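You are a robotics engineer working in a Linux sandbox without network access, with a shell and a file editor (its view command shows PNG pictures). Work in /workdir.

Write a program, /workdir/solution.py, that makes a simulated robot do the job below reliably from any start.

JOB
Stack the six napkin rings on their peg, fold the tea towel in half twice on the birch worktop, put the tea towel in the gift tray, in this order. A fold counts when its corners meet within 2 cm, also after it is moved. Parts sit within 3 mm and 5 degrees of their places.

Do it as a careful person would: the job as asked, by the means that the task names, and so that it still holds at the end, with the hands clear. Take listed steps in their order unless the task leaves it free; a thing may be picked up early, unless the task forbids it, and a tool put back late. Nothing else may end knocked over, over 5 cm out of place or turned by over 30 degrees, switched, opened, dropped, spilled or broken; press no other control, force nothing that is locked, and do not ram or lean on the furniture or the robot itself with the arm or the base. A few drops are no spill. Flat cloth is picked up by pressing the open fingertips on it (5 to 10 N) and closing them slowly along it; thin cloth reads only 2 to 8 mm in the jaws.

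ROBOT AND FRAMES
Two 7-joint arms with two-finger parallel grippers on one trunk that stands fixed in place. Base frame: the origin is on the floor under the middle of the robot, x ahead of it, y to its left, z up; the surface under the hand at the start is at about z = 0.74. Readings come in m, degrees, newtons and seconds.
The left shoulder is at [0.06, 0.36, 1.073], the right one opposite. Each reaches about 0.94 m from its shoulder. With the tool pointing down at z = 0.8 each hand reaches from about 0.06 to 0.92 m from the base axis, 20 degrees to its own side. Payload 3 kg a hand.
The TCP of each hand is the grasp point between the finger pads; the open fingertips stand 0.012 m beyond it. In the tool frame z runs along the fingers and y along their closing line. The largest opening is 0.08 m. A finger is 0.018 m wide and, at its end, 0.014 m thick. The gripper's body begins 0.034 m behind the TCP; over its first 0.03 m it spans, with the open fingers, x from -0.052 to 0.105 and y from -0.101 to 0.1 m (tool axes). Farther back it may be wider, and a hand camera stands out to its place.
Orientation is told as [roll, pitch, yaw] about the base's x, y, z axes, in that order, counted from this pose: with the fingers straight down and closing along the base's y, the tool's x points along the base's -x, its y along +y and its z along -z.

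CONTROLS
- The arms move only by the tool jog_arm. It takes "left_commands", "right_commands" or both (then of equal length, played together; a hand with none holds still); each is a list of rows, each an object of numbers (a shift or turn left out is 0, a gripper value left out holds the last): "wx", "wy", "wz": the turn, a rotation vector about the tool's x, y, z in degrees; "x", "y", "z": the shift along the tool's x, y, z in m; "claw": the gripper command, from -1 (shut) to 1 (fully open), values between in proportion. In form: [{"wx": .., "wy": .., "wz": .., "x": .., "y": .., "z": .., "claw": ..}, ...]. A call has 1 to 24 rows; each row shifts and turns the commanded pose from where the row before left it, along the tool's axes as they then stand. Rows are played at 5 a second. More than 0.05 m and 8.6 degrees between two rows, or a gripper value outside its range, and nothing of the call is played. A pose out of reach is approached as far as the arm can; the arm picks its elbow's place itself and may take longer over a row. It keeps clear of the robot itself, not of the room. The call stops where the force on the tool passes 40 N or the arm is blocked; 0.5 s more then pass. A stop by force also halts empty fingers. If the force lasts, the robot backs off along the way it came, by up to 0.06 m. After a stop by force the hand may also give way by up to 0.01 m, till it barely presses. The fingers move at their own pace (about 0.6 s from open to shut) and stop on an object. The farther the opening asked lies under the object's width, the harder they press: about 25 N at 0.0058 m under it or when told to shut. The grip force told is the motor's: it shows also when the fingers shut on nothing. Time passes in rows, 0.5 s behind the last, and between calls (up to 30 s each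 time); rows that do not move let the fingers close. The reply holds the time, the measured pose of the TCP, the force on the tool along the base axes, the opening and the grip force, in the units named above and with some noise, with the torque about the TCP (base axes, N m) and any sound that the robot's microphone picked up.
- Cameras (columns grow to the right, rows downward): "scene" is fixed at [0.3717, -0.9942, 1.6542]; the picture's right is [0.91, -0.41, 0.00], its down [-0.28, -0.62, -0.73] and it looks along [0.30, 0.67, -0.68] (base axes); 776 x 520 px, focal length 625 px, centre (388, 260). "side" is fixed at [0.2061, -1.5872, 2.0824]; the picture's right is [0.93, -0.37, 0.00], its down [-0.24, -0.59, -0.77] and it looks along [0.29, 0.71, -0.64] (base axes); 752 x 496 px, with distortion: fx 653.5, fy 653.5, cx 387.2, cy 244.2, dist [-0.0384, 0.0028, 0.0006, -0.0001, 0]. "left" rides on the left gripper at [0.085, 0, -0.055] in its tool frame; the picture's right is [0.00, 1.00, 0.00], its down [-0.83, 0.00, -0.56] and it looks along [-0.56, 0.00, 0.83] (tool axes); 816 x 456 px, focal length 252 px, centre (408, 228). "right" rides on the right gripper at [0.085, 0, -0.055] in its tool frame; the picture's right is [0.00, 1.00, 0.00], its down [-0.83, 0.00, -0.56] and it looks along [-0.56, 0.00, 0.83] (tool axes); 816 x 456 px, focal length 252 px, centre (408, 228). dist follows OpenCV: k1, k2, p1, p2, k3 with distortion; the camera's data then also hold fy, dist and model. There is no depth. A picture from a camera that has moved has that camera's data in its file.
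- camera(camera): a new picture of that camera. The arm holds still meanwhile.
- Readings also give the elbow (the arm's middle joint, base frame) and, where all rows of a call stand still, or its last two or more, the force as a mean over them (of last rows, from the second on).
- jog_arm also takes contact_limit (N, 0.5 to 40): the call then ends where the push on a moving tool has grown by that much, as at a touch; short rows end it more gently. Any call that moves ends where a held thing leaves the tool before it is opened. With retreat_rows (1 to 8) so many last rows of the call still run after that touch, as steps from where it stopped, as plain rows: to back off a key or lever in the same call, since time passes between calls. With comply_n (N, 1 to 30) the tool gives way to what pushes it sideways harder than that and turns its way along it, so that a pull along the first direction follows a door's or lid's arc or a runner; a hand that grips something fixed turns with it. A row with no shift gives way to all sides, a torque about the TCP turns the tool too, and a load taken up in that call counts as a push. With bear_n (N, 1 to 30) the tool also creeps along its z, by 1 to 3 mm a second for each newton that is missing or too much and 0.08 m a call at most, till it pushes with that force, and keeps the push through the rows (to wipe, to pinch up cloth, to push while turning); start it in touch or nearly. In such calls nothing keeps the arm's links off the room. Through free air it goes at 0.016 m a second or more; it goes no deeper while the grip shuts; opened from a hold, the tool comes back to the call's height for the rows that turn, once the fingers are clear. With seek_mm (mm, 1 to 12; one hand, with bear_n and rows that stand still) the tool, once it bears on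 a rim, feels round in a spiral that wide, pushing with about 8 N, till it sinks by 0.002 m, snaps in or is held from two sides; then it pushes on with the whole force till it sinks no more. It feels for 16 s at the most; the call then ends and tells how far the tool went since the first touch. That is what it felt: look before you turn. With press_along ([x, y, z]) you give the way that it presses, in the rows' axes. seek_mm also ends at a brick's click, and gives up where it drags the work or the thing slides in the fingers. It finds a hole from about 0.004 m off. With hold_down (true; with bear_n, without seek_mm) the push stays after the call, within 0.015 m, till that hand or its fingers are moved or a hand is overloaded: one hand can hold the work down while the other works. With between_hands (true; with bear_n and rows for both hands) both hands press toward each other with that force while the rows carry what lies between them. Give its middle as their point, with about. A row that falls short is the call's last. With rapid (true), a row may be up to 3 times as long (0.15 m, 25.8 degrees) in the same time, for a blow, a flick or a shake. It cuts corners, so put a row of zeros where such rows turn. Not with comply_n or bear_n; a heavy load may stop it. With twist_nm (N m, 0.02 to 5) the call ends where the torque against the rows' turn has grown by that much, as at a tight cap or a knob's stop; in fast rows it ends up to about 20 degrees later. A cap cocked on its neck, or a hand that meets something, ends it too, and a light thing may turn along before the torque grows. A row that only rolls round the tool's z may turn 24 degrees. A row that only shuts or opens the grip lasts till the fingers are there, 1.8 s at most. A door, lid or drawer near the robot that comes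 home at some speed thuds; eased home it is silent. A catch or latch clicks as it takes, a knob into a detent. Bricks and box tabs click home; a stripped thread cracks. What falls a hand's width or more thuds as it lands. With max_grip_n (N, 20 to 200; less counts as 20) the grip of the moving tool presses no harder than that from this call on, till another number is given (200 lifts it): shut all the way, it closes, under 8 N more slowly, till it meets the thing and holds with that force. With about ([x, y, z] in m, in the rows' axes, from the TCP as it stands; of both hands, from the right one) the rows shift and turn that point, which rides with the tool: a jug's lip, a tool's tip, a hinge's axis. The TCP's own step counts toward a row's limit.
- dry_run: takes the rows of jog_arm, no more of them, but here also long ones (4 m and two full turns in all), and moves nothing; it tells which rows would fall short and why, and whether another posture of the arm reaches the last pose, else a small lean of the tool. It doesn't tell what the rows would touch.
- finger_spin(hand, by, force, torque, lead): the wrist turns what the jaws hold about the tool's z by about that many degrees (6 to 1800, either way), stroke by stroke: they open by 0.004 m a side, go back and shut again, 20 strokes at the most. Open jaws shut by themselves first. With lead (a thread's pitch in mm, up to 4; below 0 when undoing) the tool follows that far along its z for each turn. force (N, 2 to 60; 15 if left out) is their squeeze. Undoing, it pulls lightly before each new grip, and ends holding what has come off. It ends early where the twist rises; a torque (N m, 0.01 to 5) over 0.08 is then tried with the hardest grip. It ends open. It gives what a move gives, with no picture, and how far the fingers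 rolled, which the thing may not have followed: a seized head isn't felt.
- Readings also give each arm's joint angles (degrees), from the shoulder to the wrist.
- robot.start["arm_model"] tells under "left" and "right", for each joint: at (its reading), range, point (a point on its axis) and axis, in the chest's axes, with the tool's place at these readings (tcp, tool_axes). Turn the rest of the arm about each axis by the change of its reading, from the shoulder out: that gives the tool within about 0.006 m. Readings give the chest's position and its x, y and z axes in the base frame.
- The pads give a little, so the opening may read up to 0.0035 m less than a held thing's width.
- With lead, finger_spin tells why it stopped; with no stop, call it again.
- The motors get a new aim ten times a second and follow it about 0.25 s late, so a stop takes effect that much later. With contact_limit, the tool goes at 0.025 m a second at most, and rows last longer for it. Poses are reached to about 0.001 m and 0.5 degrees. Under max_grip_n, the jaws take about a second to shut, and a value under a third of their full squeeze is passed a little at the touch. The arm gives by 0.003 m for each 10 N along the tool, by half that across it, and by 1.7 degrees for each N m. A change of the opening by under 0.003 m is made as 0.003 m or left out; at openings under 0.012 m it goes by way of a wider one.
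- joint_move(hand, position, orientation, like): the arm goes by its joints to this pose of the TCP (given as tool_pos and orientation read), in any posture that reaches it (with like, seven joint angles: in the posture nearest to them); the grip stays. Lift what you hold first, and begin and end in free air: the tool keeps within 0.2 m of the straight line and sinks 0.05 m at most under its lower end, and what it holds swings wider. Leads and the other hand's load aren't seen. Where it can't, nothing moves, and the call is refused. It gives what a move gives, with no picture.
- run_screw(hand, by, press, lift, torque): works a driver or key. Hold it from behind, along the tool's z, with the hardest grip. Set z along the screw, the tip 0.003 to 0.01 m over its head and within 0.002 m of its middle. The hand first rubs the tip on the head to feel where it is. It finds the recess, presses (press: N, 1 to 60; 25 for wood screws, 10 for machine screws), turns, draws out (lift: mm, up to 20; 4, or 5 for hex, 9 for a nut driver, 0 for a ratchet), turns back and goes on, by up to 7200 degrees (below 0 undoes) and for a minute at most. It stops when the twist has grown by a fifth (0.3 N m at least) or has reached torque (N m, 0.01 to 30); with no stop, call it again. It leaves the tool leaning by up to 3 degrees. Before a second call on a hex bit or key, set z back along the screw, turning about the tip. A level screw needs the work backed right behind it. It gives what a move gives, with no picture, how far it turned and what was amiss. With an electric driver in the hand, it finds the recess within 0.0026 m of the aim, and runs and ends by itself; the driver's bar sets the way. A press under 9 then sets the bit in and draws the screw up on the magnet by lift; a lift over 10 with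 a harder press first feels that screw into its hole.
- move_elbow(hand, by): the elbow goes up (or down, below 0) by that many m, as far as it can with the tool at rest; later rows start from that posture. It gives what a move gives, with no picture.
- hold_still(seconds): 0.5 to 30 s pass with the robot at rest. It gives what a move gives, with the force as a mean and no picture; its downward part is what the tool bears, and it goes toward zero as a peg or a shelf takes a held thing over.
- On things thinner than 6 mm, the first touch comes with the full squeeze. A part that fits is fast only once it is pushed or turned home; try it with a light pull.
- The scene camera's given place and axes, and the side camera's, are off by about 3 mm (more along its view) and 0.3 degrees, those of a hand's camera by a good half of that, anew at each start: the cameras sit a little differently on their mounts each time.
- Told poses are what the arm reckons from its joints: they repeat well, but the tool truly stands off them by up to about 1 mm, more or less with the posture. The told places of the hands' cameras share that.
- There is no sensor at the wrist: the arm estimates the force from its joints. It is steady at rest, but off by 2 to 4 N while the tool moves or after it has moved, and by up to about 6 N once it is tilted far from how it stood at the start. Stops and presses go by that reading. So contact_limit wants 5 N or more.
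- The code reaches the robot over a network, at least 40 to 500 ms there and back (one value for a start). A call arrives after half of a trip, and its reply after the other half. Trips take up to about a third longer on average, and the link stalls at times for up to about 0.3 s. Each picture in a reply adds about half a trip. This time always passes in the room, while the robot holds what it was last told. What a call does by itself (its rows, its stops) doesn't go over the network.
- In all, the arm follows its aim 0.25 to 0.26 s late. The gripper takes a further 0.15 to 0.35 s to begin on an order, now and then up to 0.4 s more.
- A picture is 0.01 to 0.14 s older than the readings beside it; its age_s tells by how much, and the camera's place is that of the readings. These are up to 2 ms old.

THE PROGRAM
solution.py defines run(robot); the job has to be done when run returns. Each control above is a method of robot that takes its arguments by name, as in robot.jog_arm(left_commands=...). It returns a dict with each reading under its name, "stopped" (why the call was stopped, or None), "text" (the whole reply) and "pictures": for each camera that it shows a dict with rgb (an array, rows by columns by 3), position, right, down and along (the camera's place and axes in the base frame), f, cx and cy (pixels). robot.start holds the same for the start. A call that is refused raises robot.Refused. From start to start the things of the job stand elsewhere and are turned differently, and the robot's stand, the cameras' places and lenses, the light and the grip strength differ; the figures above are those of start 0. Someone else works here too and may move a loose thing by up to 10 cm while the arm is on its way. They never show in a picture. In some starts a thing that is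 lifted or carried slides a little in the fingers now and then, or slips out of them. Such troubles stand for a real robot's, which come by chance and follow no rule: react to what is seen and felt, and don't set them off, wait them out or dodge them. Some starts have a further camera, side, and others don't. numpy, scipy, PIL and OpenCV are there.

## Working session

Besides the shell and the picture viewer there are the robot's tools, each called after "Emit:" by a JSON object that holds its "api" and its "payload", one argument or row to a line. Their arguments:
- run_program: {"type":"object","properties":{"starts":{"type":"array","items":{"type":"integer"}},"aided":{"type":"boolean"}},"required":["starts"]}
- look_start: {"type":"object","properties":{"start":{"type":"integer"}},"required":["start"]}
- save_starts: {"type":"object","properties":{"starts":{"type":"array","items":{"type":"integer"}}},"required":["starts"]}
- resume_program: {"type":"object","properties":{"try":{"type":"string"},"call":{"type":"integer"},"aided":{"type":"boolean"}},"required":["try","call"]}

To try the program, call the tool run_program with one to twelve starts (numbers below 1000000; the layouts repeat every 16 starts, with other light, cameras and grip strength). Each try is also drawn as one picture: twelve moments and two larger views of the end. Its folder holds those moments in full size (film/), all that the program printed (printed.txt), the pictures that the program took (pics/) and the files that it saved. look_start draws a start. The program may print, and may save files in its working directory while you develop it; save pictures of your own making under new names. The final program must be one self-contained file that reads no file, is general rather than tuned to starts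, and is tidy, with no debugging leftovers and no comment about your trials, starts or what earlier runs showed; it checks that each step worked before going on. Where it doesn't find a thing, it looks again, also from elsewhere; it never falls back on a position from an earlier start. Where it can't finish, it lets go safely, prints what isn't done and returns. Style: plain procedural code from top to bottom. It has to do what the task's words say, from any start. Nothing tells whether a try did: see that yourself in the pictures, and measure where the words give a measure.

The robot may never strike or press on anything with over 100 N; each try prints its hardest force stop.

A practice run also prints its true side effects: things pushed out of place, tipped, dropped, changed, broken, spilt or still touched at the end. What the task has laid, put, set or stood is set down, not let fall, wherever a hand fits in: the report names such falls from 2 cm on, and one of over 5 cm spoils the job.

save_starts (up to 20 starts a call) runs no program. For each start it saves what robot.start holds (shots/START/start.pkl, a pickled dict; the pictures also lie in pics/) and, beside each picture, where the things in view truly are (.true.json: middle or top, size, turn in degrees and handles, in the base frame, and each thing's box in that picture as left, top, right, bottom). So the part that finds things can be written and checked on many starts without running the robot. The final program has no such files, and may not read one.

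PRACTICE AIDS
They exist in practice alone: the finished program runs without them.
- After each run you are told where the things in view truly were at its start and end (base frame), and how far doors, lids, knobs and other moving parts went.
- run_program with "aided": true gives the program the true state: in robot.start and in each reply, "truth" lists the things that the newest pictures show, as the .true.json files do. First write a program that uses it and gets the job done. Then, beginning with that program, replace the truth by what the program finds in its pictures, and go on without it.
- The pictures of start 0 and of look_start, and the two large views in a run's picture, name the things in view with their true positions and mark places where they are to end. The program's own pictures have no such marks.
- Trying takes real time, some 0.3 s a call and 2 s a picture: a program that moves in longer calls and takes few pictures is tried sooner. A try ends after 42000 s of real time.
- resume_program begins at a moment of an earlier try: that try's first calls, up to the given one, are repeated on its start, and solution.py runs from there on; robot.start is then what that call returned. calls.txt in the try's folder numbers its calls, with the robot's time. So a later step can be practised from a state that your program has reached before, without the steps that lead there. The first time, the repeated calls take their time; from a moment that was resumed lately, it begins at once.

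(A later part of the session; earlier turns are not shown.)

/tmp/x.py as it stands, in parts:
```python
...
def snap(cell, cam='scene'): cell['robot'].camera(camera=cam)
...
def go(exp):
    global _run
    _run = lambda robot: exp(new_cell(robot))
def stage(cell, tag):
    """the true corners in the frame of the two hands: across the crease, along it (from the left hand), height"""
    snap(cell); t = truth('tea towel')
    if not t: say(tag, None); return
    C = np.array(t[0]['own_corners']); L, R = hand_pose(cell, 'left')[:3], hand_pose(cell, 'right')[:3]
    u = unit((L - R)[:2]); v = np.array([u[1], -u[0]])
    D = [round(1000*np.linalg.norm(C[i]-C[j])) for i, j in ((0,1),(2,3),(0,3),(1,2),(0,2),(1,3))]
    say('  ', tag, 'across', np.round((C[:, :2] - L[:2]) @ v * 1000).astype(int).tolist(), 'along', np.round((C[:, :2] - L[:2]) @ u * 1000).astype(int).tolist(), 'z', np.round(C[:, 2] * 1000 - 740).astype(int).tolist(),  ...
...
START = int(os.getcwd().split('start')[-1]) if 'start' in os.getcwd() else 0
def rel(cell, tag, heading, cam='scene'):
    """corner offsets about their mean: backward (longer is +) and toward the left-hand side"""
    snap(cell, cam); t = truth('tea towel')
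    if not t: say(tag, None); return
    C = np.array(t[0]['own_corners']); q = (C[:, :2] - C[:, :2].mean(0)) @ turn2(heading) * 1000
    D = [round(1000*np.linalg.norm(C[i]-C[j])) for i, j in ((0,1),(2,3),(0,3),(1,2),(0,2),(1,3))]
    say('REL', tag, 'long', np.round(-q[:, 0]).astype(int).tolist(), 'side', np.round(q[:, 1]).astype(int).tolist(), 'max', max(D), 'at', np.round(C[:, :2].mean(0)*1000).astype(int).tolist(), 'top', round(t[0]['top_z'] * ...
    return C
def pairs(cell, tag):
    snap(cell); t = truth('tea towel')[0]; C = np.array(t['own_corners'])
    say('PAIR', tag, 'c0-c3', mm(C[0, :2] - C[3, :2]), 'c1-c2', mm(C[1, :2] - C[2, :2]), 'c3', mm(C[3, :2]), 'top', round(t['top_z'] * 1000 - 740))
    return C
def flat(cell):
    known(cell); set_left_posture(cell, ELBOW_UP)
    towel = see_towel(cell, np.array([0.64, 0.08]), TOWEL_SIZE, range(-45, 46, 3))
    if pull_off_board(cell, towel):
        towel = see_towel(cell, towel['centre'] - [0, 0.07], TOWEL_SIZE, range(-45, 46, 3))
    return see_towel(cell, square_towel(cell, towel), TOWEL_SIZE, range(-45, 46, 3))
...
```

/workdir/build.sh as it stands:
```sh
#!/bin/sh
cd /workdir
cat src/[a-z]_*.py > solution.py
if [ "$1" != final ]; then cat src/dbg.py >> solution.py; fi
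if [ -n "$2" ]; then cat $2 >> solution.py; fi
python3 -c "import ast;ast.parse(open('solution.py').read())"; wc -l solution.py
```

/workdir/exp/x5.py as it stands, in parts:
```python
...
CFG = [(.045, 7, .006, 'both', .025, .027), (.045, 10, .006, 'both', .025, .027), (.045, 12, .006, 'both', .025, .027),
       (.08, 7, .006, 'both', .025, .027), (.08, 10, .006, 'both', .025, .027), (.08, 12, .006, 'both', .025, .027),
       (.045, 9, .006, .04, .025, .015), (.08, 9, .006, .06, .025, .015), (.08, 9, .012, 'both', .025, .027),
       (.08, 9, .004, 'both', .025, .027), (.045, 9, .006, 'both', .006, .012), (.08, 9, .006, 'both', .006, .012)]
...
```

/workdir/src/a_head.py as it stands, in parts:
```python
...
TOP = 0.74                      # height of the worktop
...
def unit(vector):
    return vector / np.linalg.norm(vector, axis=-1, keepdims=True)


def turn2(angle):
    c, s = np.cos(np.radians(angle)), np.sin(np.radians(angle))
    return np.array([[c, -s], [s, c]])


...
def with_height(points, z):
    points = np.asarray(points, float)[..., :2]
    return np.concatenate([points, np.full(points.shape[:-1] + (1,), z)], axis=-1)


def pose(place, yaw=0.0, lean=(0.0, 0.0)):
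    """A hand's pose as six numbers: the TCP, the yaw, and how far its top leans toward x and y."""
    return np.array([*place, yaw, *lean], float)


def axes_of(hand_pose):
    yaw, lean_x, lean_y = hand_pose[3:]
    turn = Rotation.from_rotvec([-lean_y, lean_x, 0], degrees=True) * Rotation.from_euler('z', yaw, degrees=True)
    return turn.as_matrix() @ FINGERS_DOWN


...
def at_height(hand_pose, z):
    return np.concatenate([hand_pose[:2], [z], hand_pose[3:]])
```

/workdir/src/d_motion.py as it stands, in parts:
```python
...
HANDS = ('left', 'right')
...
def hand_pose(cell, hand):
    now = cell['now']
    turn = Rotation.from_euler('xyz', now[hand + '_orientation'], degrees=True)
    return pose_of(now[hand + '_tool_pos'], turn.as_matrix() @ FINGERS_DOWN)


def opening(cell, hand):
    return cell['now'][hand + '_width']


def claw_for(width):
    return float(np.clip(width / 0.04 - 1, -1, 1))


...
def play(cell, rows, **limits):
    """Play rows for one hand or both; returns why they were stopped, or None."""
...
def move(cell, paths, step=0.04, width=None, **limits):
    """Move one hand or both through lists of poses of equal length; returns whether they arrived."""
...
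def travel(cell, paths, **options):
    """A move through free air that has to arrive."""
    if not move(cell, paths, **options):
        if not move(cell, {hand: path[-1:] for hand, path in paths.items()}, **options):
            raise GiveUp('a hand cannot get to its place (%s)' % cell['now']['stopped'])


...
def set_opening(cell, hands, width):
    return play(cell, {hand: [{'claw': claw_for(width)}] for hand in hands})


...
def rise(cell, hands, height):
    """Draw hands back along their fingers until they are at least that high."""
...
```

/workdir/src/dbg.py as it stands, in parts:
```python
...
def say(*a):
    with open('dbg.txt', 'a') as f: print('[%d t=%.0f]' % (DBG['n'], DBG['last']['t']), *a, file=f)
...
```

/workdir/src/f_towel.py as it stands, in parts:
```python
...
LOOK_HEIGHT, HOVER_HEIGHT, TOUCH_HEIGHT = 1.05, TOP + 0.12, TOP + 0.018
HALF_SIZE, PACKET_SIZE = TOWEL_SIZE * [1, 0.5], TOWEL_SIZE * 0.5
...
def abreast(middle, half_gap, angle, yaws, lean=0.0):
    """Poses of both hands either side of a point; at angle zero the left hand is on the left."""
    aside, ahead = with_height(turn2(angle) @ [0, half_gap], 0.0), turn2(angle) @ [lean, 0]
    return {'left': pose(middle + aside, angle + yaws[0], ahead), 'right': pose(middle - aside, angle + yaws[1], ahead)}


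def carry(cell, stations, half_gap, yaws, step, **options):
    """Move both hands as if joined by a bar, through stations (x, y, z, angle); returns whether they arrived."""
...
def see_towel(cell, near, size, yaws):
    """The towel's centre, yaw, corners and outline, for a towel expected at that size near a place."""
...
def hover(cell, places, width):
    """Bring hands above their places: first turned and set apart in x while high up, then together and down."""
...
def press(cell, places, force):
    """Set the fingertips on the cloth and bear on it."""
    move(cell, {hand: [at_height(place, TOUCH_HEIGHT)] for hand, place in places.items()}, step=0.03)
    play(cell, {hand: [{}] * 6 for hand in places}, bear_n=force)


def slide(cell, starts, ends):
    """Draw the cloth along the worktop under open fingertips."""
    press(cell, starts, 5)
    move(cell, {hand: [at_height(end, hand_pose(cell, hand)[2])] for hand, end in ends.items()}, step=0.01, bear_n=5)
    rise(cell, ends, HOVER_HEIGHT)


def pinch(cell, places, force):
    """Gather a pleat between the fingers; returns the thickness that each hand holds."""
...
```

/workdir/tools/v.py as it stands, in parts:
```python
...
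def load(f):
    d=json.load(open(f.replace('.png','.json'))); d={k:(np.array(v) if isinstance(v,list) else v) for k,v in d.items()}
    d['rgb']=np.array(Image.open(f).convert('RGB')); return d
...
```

View /workdir/view/a.png

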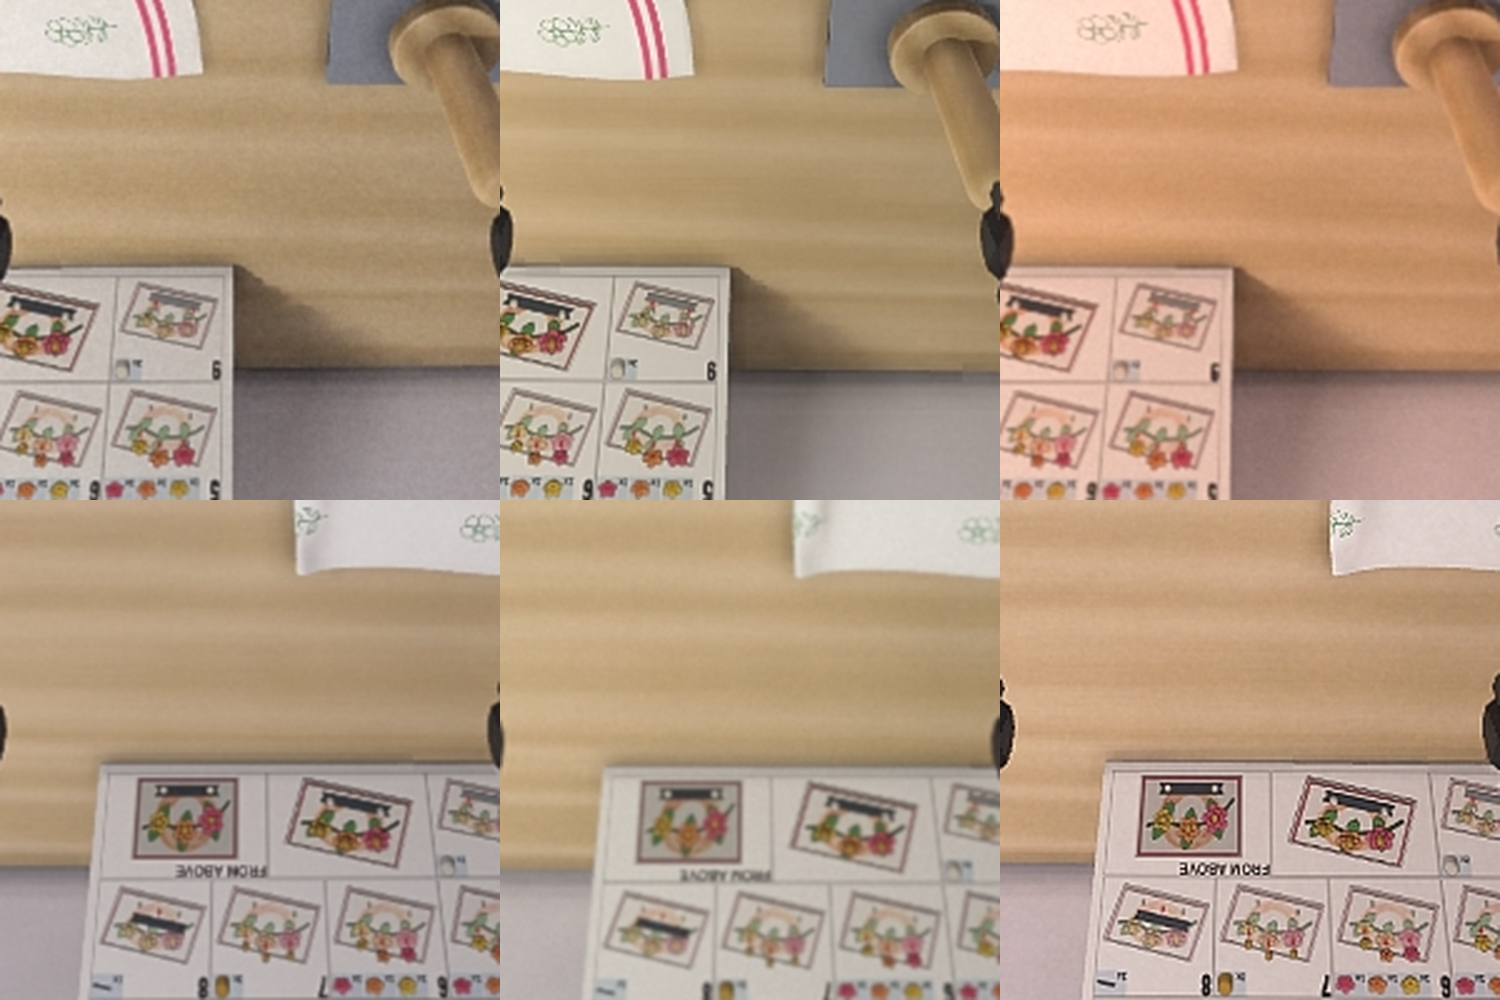

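```bash
cd /workdir; python3 - <<'E'
from PIL import Image
import glob
M=Image.new('RGB',(1500,900))
for i,s in enumerate((462,398,414)):
    fs=sorted(glob.glob(f'/workdir/runs/023_start{s}/pics/*_left.png'))
    rs=sorted(glob.glob(f'/workdir/runs/023_start{s}/pics/*_right.png'))
    M.paste(Image.open(fs[6]).crop((283,200,533,425)).resize((500,450),Image.LANCZOS),(i*500,0))
    M.paste(Image.open(rs[6]).crop((283,200,533,425)).resize((500,450),Image.LANCZOS),(i*500,450))
M.save('/workdir/view/a.png')
E
```

```text
(no output)
```

View /workdir/view/a.png

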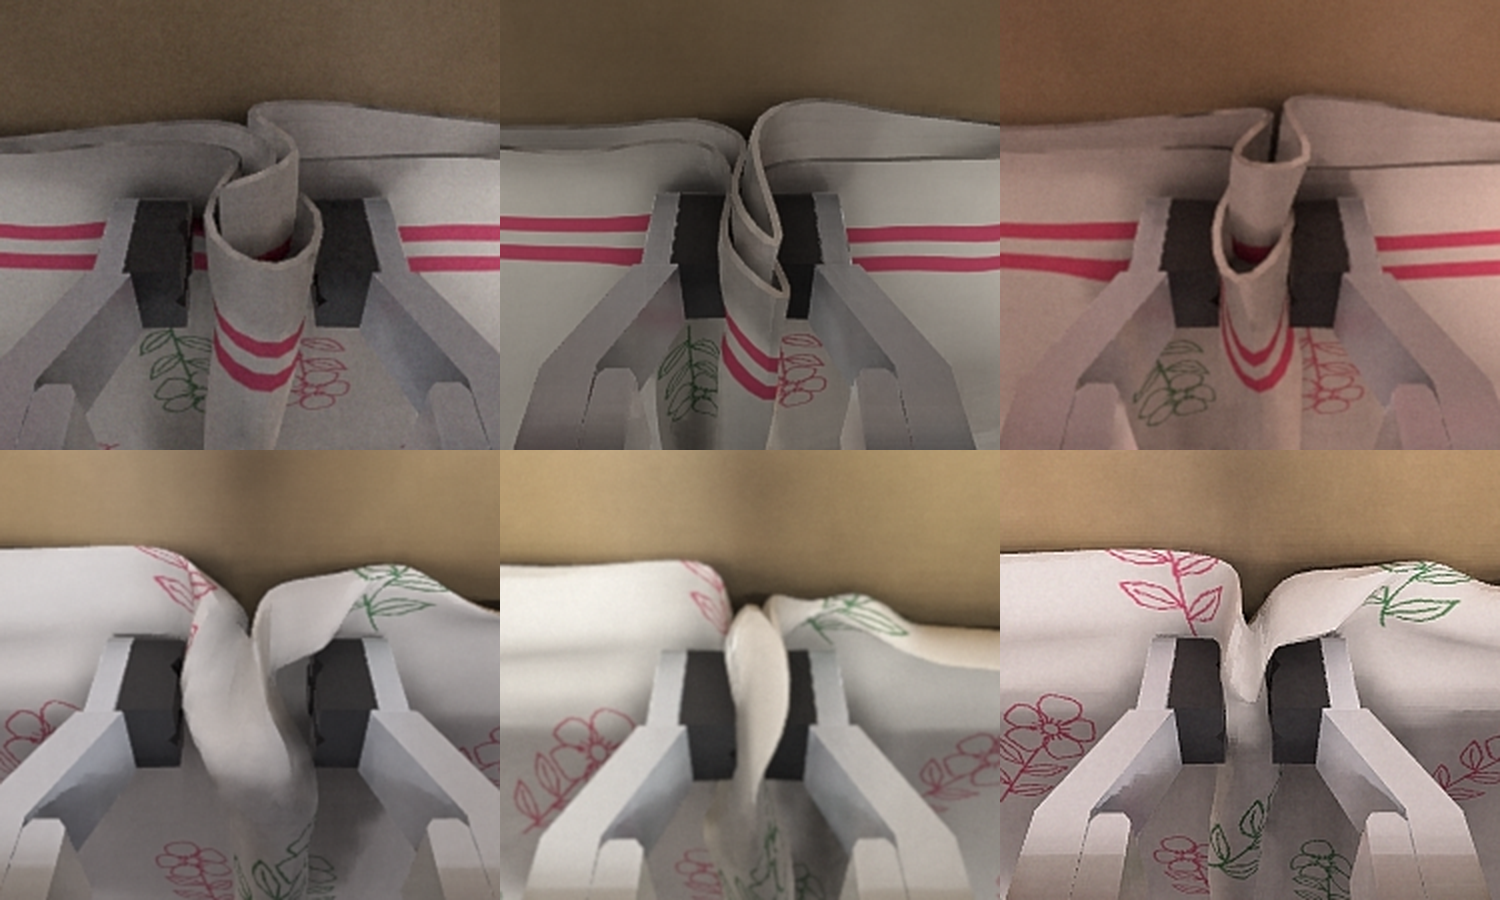

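```bash
cd /workdir; python3 - <<'E'
from PIL import Image
import glob, json, numpy as np
M=Image.new('RGB',(1500,500))
fs=sorted(glob.glob('/workdir/runs/023_start478/pics/*_left.png')); print(fs[5:7])
M.paste(Image.open(fs[5]).crop((300,60,560,300)).resize((540,500),Image.LANCZOS),(0,0))
M.paste(Image.open(fs[6]).resize((900,500),Image.LANCZOS),(560,0))
M.save('/workdir/view/a.png')
E
```

```text
['/workdir/runs/023_start478/pics/056_left.png', '/workdir/runs/023_start478/pics/065_left.png']
```

View /workdir/view/a.png

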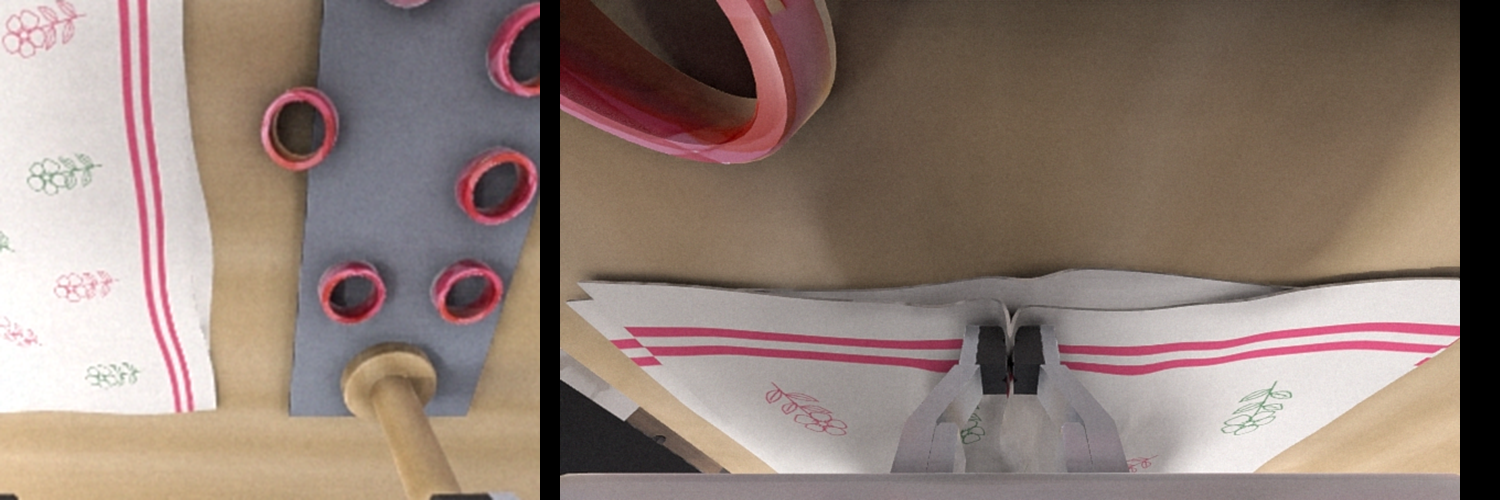

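```bash
cd /workdir; for s in 394 410 478 426; do grep -E "see|true" runs/023_start$s/dbg.txt | sed -n 5,6p | cut -c1-170; done; python3 - <<'E'
import pickle
for s in (394,410,478,426,442,458,474,398,414,430,446,462):
    L=pickle.load(open(f'/workdir/runs/023_start{s}/log.pkl','rb'))
    print(s,[(n,round(r['t'],1),r['left_width'],r['right_width'],r['left_tool_pos'][2], 'S' if r['stopped'] else '') for n,name,kw,r in L if 'left_elbow' in r and 30<=n<=35][1:])
E
```

```text
[27 t=38] see [336.0, 460.0] q0.75 yaw 0.0 [[371, -145], [710, -140], [705, 321], [366, 316]] sides [339, 339, 460, 460, 573, 570]
[27 t=38]     true [[702, 321, 741], [365, 316, 741], [371, -144, 741], [708, -138, 741]] top 0.743 d [337, 337, 459, 460, 571, 569]
[27 t=41] see [336.0, 460.0] q0.76 yaw 0.0 [[369, -140], [708, -140], [707, 322], [370, 321]] sides [339, 337, 461, 461, 573, 571]
[27 t=41]     true [[707, 321, 741], [370, 322, 741], [368, -139, 741], [705, -139, 741]] top 0.742 d [337, 337, 460, 461, 571, 570]
[27 t=38] see [336.0, 460.0] q0.73 yaw 0.0 [[376, -289], [715, -294], [722, 169], [384, 172]] sides [339, 338, 461, 463, 574, 572]
[27 t=38]     true [[721, 169, 741], [384, 172, 741], [376, -287, 741], [714, -292, 741]] top 0.742 d [337, 338, 461, 459, 572, 569]
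[27 t=41] see [336.0, 460.0] q0.76 yaw 0.0 [[370, -141], [708, -137], [703, 324], [366, 318]] sides [338, 337, 459, 460, 571, 569]
[27 t=41]     true [[704, 323, 741], [366, 318, 741], [370, -140, 741], [707, -138, 741]] top 0.744 d [338, 337, 461, 458, 571, 569]
394 [(31, 50.0, 0.0022, 0.0019, 0.7538, ''), (32, 53.4, 0.0022, 0.0019, 0.9868, ''), (33, 59.5, 0.0022, 0.0019, 0.9095, ''), (34, 63.6, 0.0022, 0.0019, 0.7664, ''), (35, 64.8, 0.0202, 0.0199, 0.7663, '')]
410 [(31, 51.4, 0.0022, 0.0021, 0.7542, ''), (32, 56.0, 0.0021, 0.002, 0.9859, ''), (33, 62.2, 0.0021, 0.002, 0.9102, ''), (34, 66.4, 0.0021, 0.002, 0.7659, ''), (35, 67.5, 0.0202, 0.02, 0.7664, '')]
478 [(31, 50.0, 0.0022, 0.0021, 0.7541, ''), (32, 53.6, 0.0021, 0.0019, 0.9868, ''), (33, 60.2, 0.0021, 0.0019, 0.9791, ''), (34, 65.7, 0.0021, 0.0021, 0.869, ''), (35, 67.2, 0.0021, 0.0021, 0.8434, '')]
426 [(31, 57.6, 0.0026, 0.0026, 0.7528, ''), (32, 61.0, 0.0026, 0.0026, 0.9875, ''), (33, 67.3, 0.0026, 0.0026, 0.9082, ''), (34, 71.5, 0.0026, 0.0026, 0.7656, ''), (35, 72.8, 0.0205, 0.0205, 0.7659, '')]
442 [(31, 57.7, 0.0051, 0.0022, 0.7538, ''), (32, 61.5, 0.0022, 0.0022, 0.9866, ''), (33, 67.7, 0.0022, 0.0022, 0.9093, ''), (34, 72.0, 0.0022, 0.0022, 0.766, ''), (35, 73.3, 0.0203, 0.02, 0.766, '')]
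458 [(31, 55.8, 0.0022, 0.002, 0.7519, ''), (32, 59.8, 0.0022, 0.002, 0.9862, ''), (33, 66.2, 0.0022, 0.002, 0.9097, ''), (34, 70.6, 0.0022, 0.002, 0.767, ''), (35, 71.9, 0.0202, 0.02, 0.767, '')]
474 [(31, 60.2, 0.0022, 0.0025, 0.7538, ''), (32, 63.9, 0.0022, 0.0025, 0.987, ''), (33, 70.2, 0.0022, 0.0025, 0.9098, ''), (34, 74.4, 0.0022, 0.0025, 0.7669, ''), (35, 75.7, 0.0203, 0.0206, 0.7668, '')]
398 [(31, 50.0, 0.002, 0.002, 0.7536, ''), (32, 53.4, 0.002, 0.002, 0.9855, ''), (33, 60.0, 0.002, 0.002, 0.977, ''), (34, 65.4, 0.002, 0.002, 0.8265, ''), (35, 67.5, 0.002, 0.002, 0.7677, '')]
414 [(31, 47.1, 0.0023, 0.0023, 0.7549, ''), (32, 50.5, 0.0023, 0.0023, 0.9856, ''), (33, 56.9, 0.0023, 0.0023, 0.9796, ''), (34, 62.4, 0.0023, 0.0023, 0.8682, ''), (35, 64.1, 0.0023, 0.0023, 0.8444, '')]
430 [(31, 51.3, 0.0022, 0.0021, 0.7536, ''), (32, 54.7, 0.0022, 0.0021, 0.9866, ''), (33, 61.1, 0.0022, 0.0021, 0.978, ''), (34, 66.6, 0.0022, 0.0021, 0.826, ''), (35, 68.6, 0.0022, 0.0021, 0.7682, '')]
446 [(31, 49.5, 0.0022, 0.0021, 0.7541, ''), (32, 53.2, 0.0022, 0.0021, 0.9859, ''), (33, 59.7, 0.0022, 0.0021, 0.9784, ''), (34, 65.2, 0.0022, 0.0021, 0.8673, ''), (35, 66.7, 0.0022, 0.0021, 0.8416, '')]
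462 [(31, 54.5, 0.002, 0.002, 0.7529, ''), (32, 58.1, 0.002, 0.002, 0.9857, ''), (33, 64.5, 0.002, 0.002, 0.9711, ''), (34, 70.1, 0.002, 0.002, 0.8146, ''), (35, 72.0, 0.002, 0.002, 0.7664, '')]
```

```bash
cd /workdir; cat > exp/x8.py <<'E'
def fold1(cell, towel, off=-.001, w=.04, half=.138, lean=0):
    corners = towel['corners']; Y = (90., 90.)
    lengthwise = unit(corners[2] + corners[3] - corners[0] - corners[1])
    angle = np.degrees(np.arctan2(*lengthwise[::-1])) - 180
    middle = with_height(corners.mean(axis=0) + off * lengthwise, TOP)
    places = abreast(middle, half, angle, Y)
    hover(cell, places, w); pinch(cell, places, 7)
    x, y = middle[:2]; X = .535
    carry(cell, [(x, y, TOP + 0.014, angle), (x, y, 0.995, angle)], half, Y, 0.018)
    carry(cell, [(x, y, 0.995, angle, 0), (X, .205, .995, -90, lean), (X, .205, .98, -90, lean)], half, Y, 0.012)
    cell['now'] = cell['robot'].hold_still(seconds=1.5); stage(cell, 'hang1')
    way = [(.205, .98, lean), (.11, .945, lean), (0, .86, lean * .8), (-.06, .79, lean * .2), (-.075, .767, 0)]
    carry(cell, [(X, a, z, -90, l) for a, z, l in way], half, Y, 0.018)
    set_opening(cell, HANDS, 0.02)
    carry(cell, [(X, -.075, .767, -90), (X, -.105, .767, -90)], half, Y, 0.012)
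    rise(cell, HANDS, .8)
    return pairs(cell, 'fold1')
def fold2(cell, towel, offl=0, offr=0, hr=.027, force=10, hl=.025, w=.08):
    corners = towel['corners']; Y = (-90., 90.)
    across = unit(corners[2] - corners[3]); Q = turn2(np.degrees(np.arctan2(*across[::-1])))
    L, R = ((corners[2] + corners[3]) / 2 + Q @ v for v in ([offl, -hl], [offr, hr - .228]))
    half = np.linalg.norm(L - R) / 2; middle = (L + R) / 2; angle = np.degrees(np.arctan2(*(L - R)[::-1])) - 90
    places = abreast(with_height(middle, TOP), half, angle, Y)
    hover(cell, places, w); pinch(cell, places, force)
    stage(cell, 'pinch2'); snap(cell, 'left'); snap(cell, 'right')
    end = np.array([0.68, middle[1]]); A = 0
    def st(back, z): return (*(end - back * turn2(A)[:, 0]), z, A)
    carry(cell, [(*middle, TOP + .014, angle), (*middle, .925, angle)], half, Y, .015)
    carry(cell, [(*middle, .925, angle), st(.27, .925)], half, Y, .013)
    cell['now'] = cell['robot'].hold_still(seconds=1.0); stage(cell, 'hang2'); snap(cell, 'left')
    carry(cell, [st(.27, .925), st(.15, .88), st(.04, .80), st(0, .765)], half, Y, .016); snap(cell, 'left')
    set_opening(cell, HANDS, 0.035)
    carry(cell, [st(0, .765), st(-.035, .77), st(-.035, .8)], half, Y, .015); rel(cell, 'free', A)
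    return np.array(st(0.07, 0.0)[:2])
def anchored(cell, place, d, w, force, closing=True):
    s = -np.sign(axes_of(place)[:2, 1] @ d); rows = []
    if closing:
        for g in np.arange(w - .006, .009, -.006): rows += [{'y': float(s * .003)}, {'claw': claw_for(g)}]
        play(cell, {'right': rows + [{'claw': -1.0}, {}]}, bear_n=force)
        if opening(cell, 'right') > .014 or cell['now']['stopped']: play(cell, {'right': [{'claw': -1.0}, {}]}, bear_n=force)
    else:
        for g in np.arange(.012, w + .001, .008): rows += [{'y': float(-s * .004)}, {'claw': claw_for(g)}]
        play(cell, {'right': rows}, bear_n=force)
def transfer2(cell, packet, side, g, w, anchor, lift=.80):
    C = packet['corners']; yaw = np.degrees(np.arctan2(*(C[2] + C[3] - C[0] - C[1])[::-1])) - 90
    heading = yaw - 90 * side; d = turn2(heading)[:, 0]; length = .232 if side else .172
    q = (packet['outline'] - C.mean(0)) @ turn2(heading)
    front = np.median(q[(abs(q[:, 1]) < .02) & (q[:, 0] > 0), 0]); back = -np.percentile(q[:, 0], 1); say('front', round(front, 4), 'back', round(back, 4), 'heading', round(heading))
    centre, last = cell['tray'][0], cell['tray'][1] - 90; ahead = turn2(last)[:, 0]
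    start = C.mean(axis=0) + (front - g) * d
    if not side:
        a = {'right': pose(with_height(C.mean(0) - .01 * d, TOP), heading)}; mid = centre - ahead * .27
        b = {'right': pose(with_height(mid - .01 * ahead, TOP), last)}
        hover(cell, a, .08); slide(cell, a, b); start = mid + (front - g) * ahead; heading = last; d = ahead
        place = pose(with_height(start, TOP), heading + 90); travel(cell, {'right': [at_height(place, .83)]}, width=w); press(cell, {'right': place}, 9)
    else:
        place = pose(with_height(start, TOP), heading + 90); hover(cell, {'right': place}, w); press(cell, {'right': place}, 6)
        start = centre - ahead * (.125 + .025 + g); place = pose(with_height(start, TOP), last + 90)
        move(cell, {'right': [at_height(place, hand_pose(cell, 'right')[2])]}, step=.01, bear_n=6)
    rel(cell, 'slid', last + 90 * side)
    if anchor: anchored(cell, place, ahead, w, 9)
    else: pinch(cell, {'right': place}, 9)
    start = hand_pose(cell, 'right')[:2]; rel(cell, 'gripped', last + 90 * side); snap(cell, 'right')
    trail = back + front - g - w / 2 + .004
    stop = -.121 + trail + (.007 if side else .035)
    path = [pose(with_height(start, lift), last + 90)] + [pose(with_height(centre + way * ahead, z), last + 90) for way, z in ((-.09, lift), (stop - .05, lift - .01), (stop, .768))]
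    move(cell, {'right': path}, step=0.01); rel(cell, 'in', last + 90 * side)
    if side:
        play(cell, {'right': [{}] * 4}, bear_n=5); anchored(cell, place, ahead, w, 5, False)
    else: set_opening(cell, ['right'], 0.03)
    rise(cell, ['right'], .86)
    travel(cell, {'right': [pose(with_height(cell['tray'][0] - [.04, 0], .95))]}, width=.08); rel(cell, 'end', last + 90 * side, 'right')
def exp(cell):
    k = (START - 490) // 16 * 2 + (START % 16 == 14)
    f2 = [(0, 0, .02), (-.004, -.004, .02), (.004, .004, .02), (0, -.005, .05), (0, .005, .05), (-.004, -.004, .05),
          (.004, .004, .05), (0, 0, .02), (0, -.005, .05), (.004, .004, .02), (-.004, -.004, .02), (0, .005, .05)][k]
    t = [(1, .035, .05, 1), (1, .04, .06, 0), (0, .012, .045, 1), (1, .035, .05, 0), (1, .045, .07, 1), (0, .022, .06, 1)][k % 6]
    lean = 45 * (k % 3 == 0)
    say('CFG', lean, f2, t)
    fold1(cell, flat(cell), lean=lean)
    towel = see_towel(cell, np.array([.535, .02]), HALF_SIZE, range(-45, 46, 3))
    packet = see_towel(cell, fold2(cell, towel, *f2), PACKET_SIZE, range(-45, 46, 3))
    travel(cell, {'left': [pose((0.5, 0.33, LOOK_HEIGHT))]})
    transfer2(cell, packet, *t)
go(exp)
E
cat exp/h.py exp/k.py exp/x8.py > /tmp/x.py; ./build.sh dbg /tmp/x.py; cat > tools/show.sh <<'E'
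#!/bin/sh
for d in /workdir/runs/$1_*; do echo == ${d##*_start}; grep -E "${2:-CFG|pinch2|hang2|REL|STOP|PAIR|Error|GiveUp:}" $d/dbg.txt | sed -E 's/^\[[0-9]+ t=[0-9]+\] +//; s/ d \[[^]]*\]//; s/,//g' | cut -c1-${3:-140}; done
E
chmod +x tools/show.sh
```

```text
1296 solution.py
```

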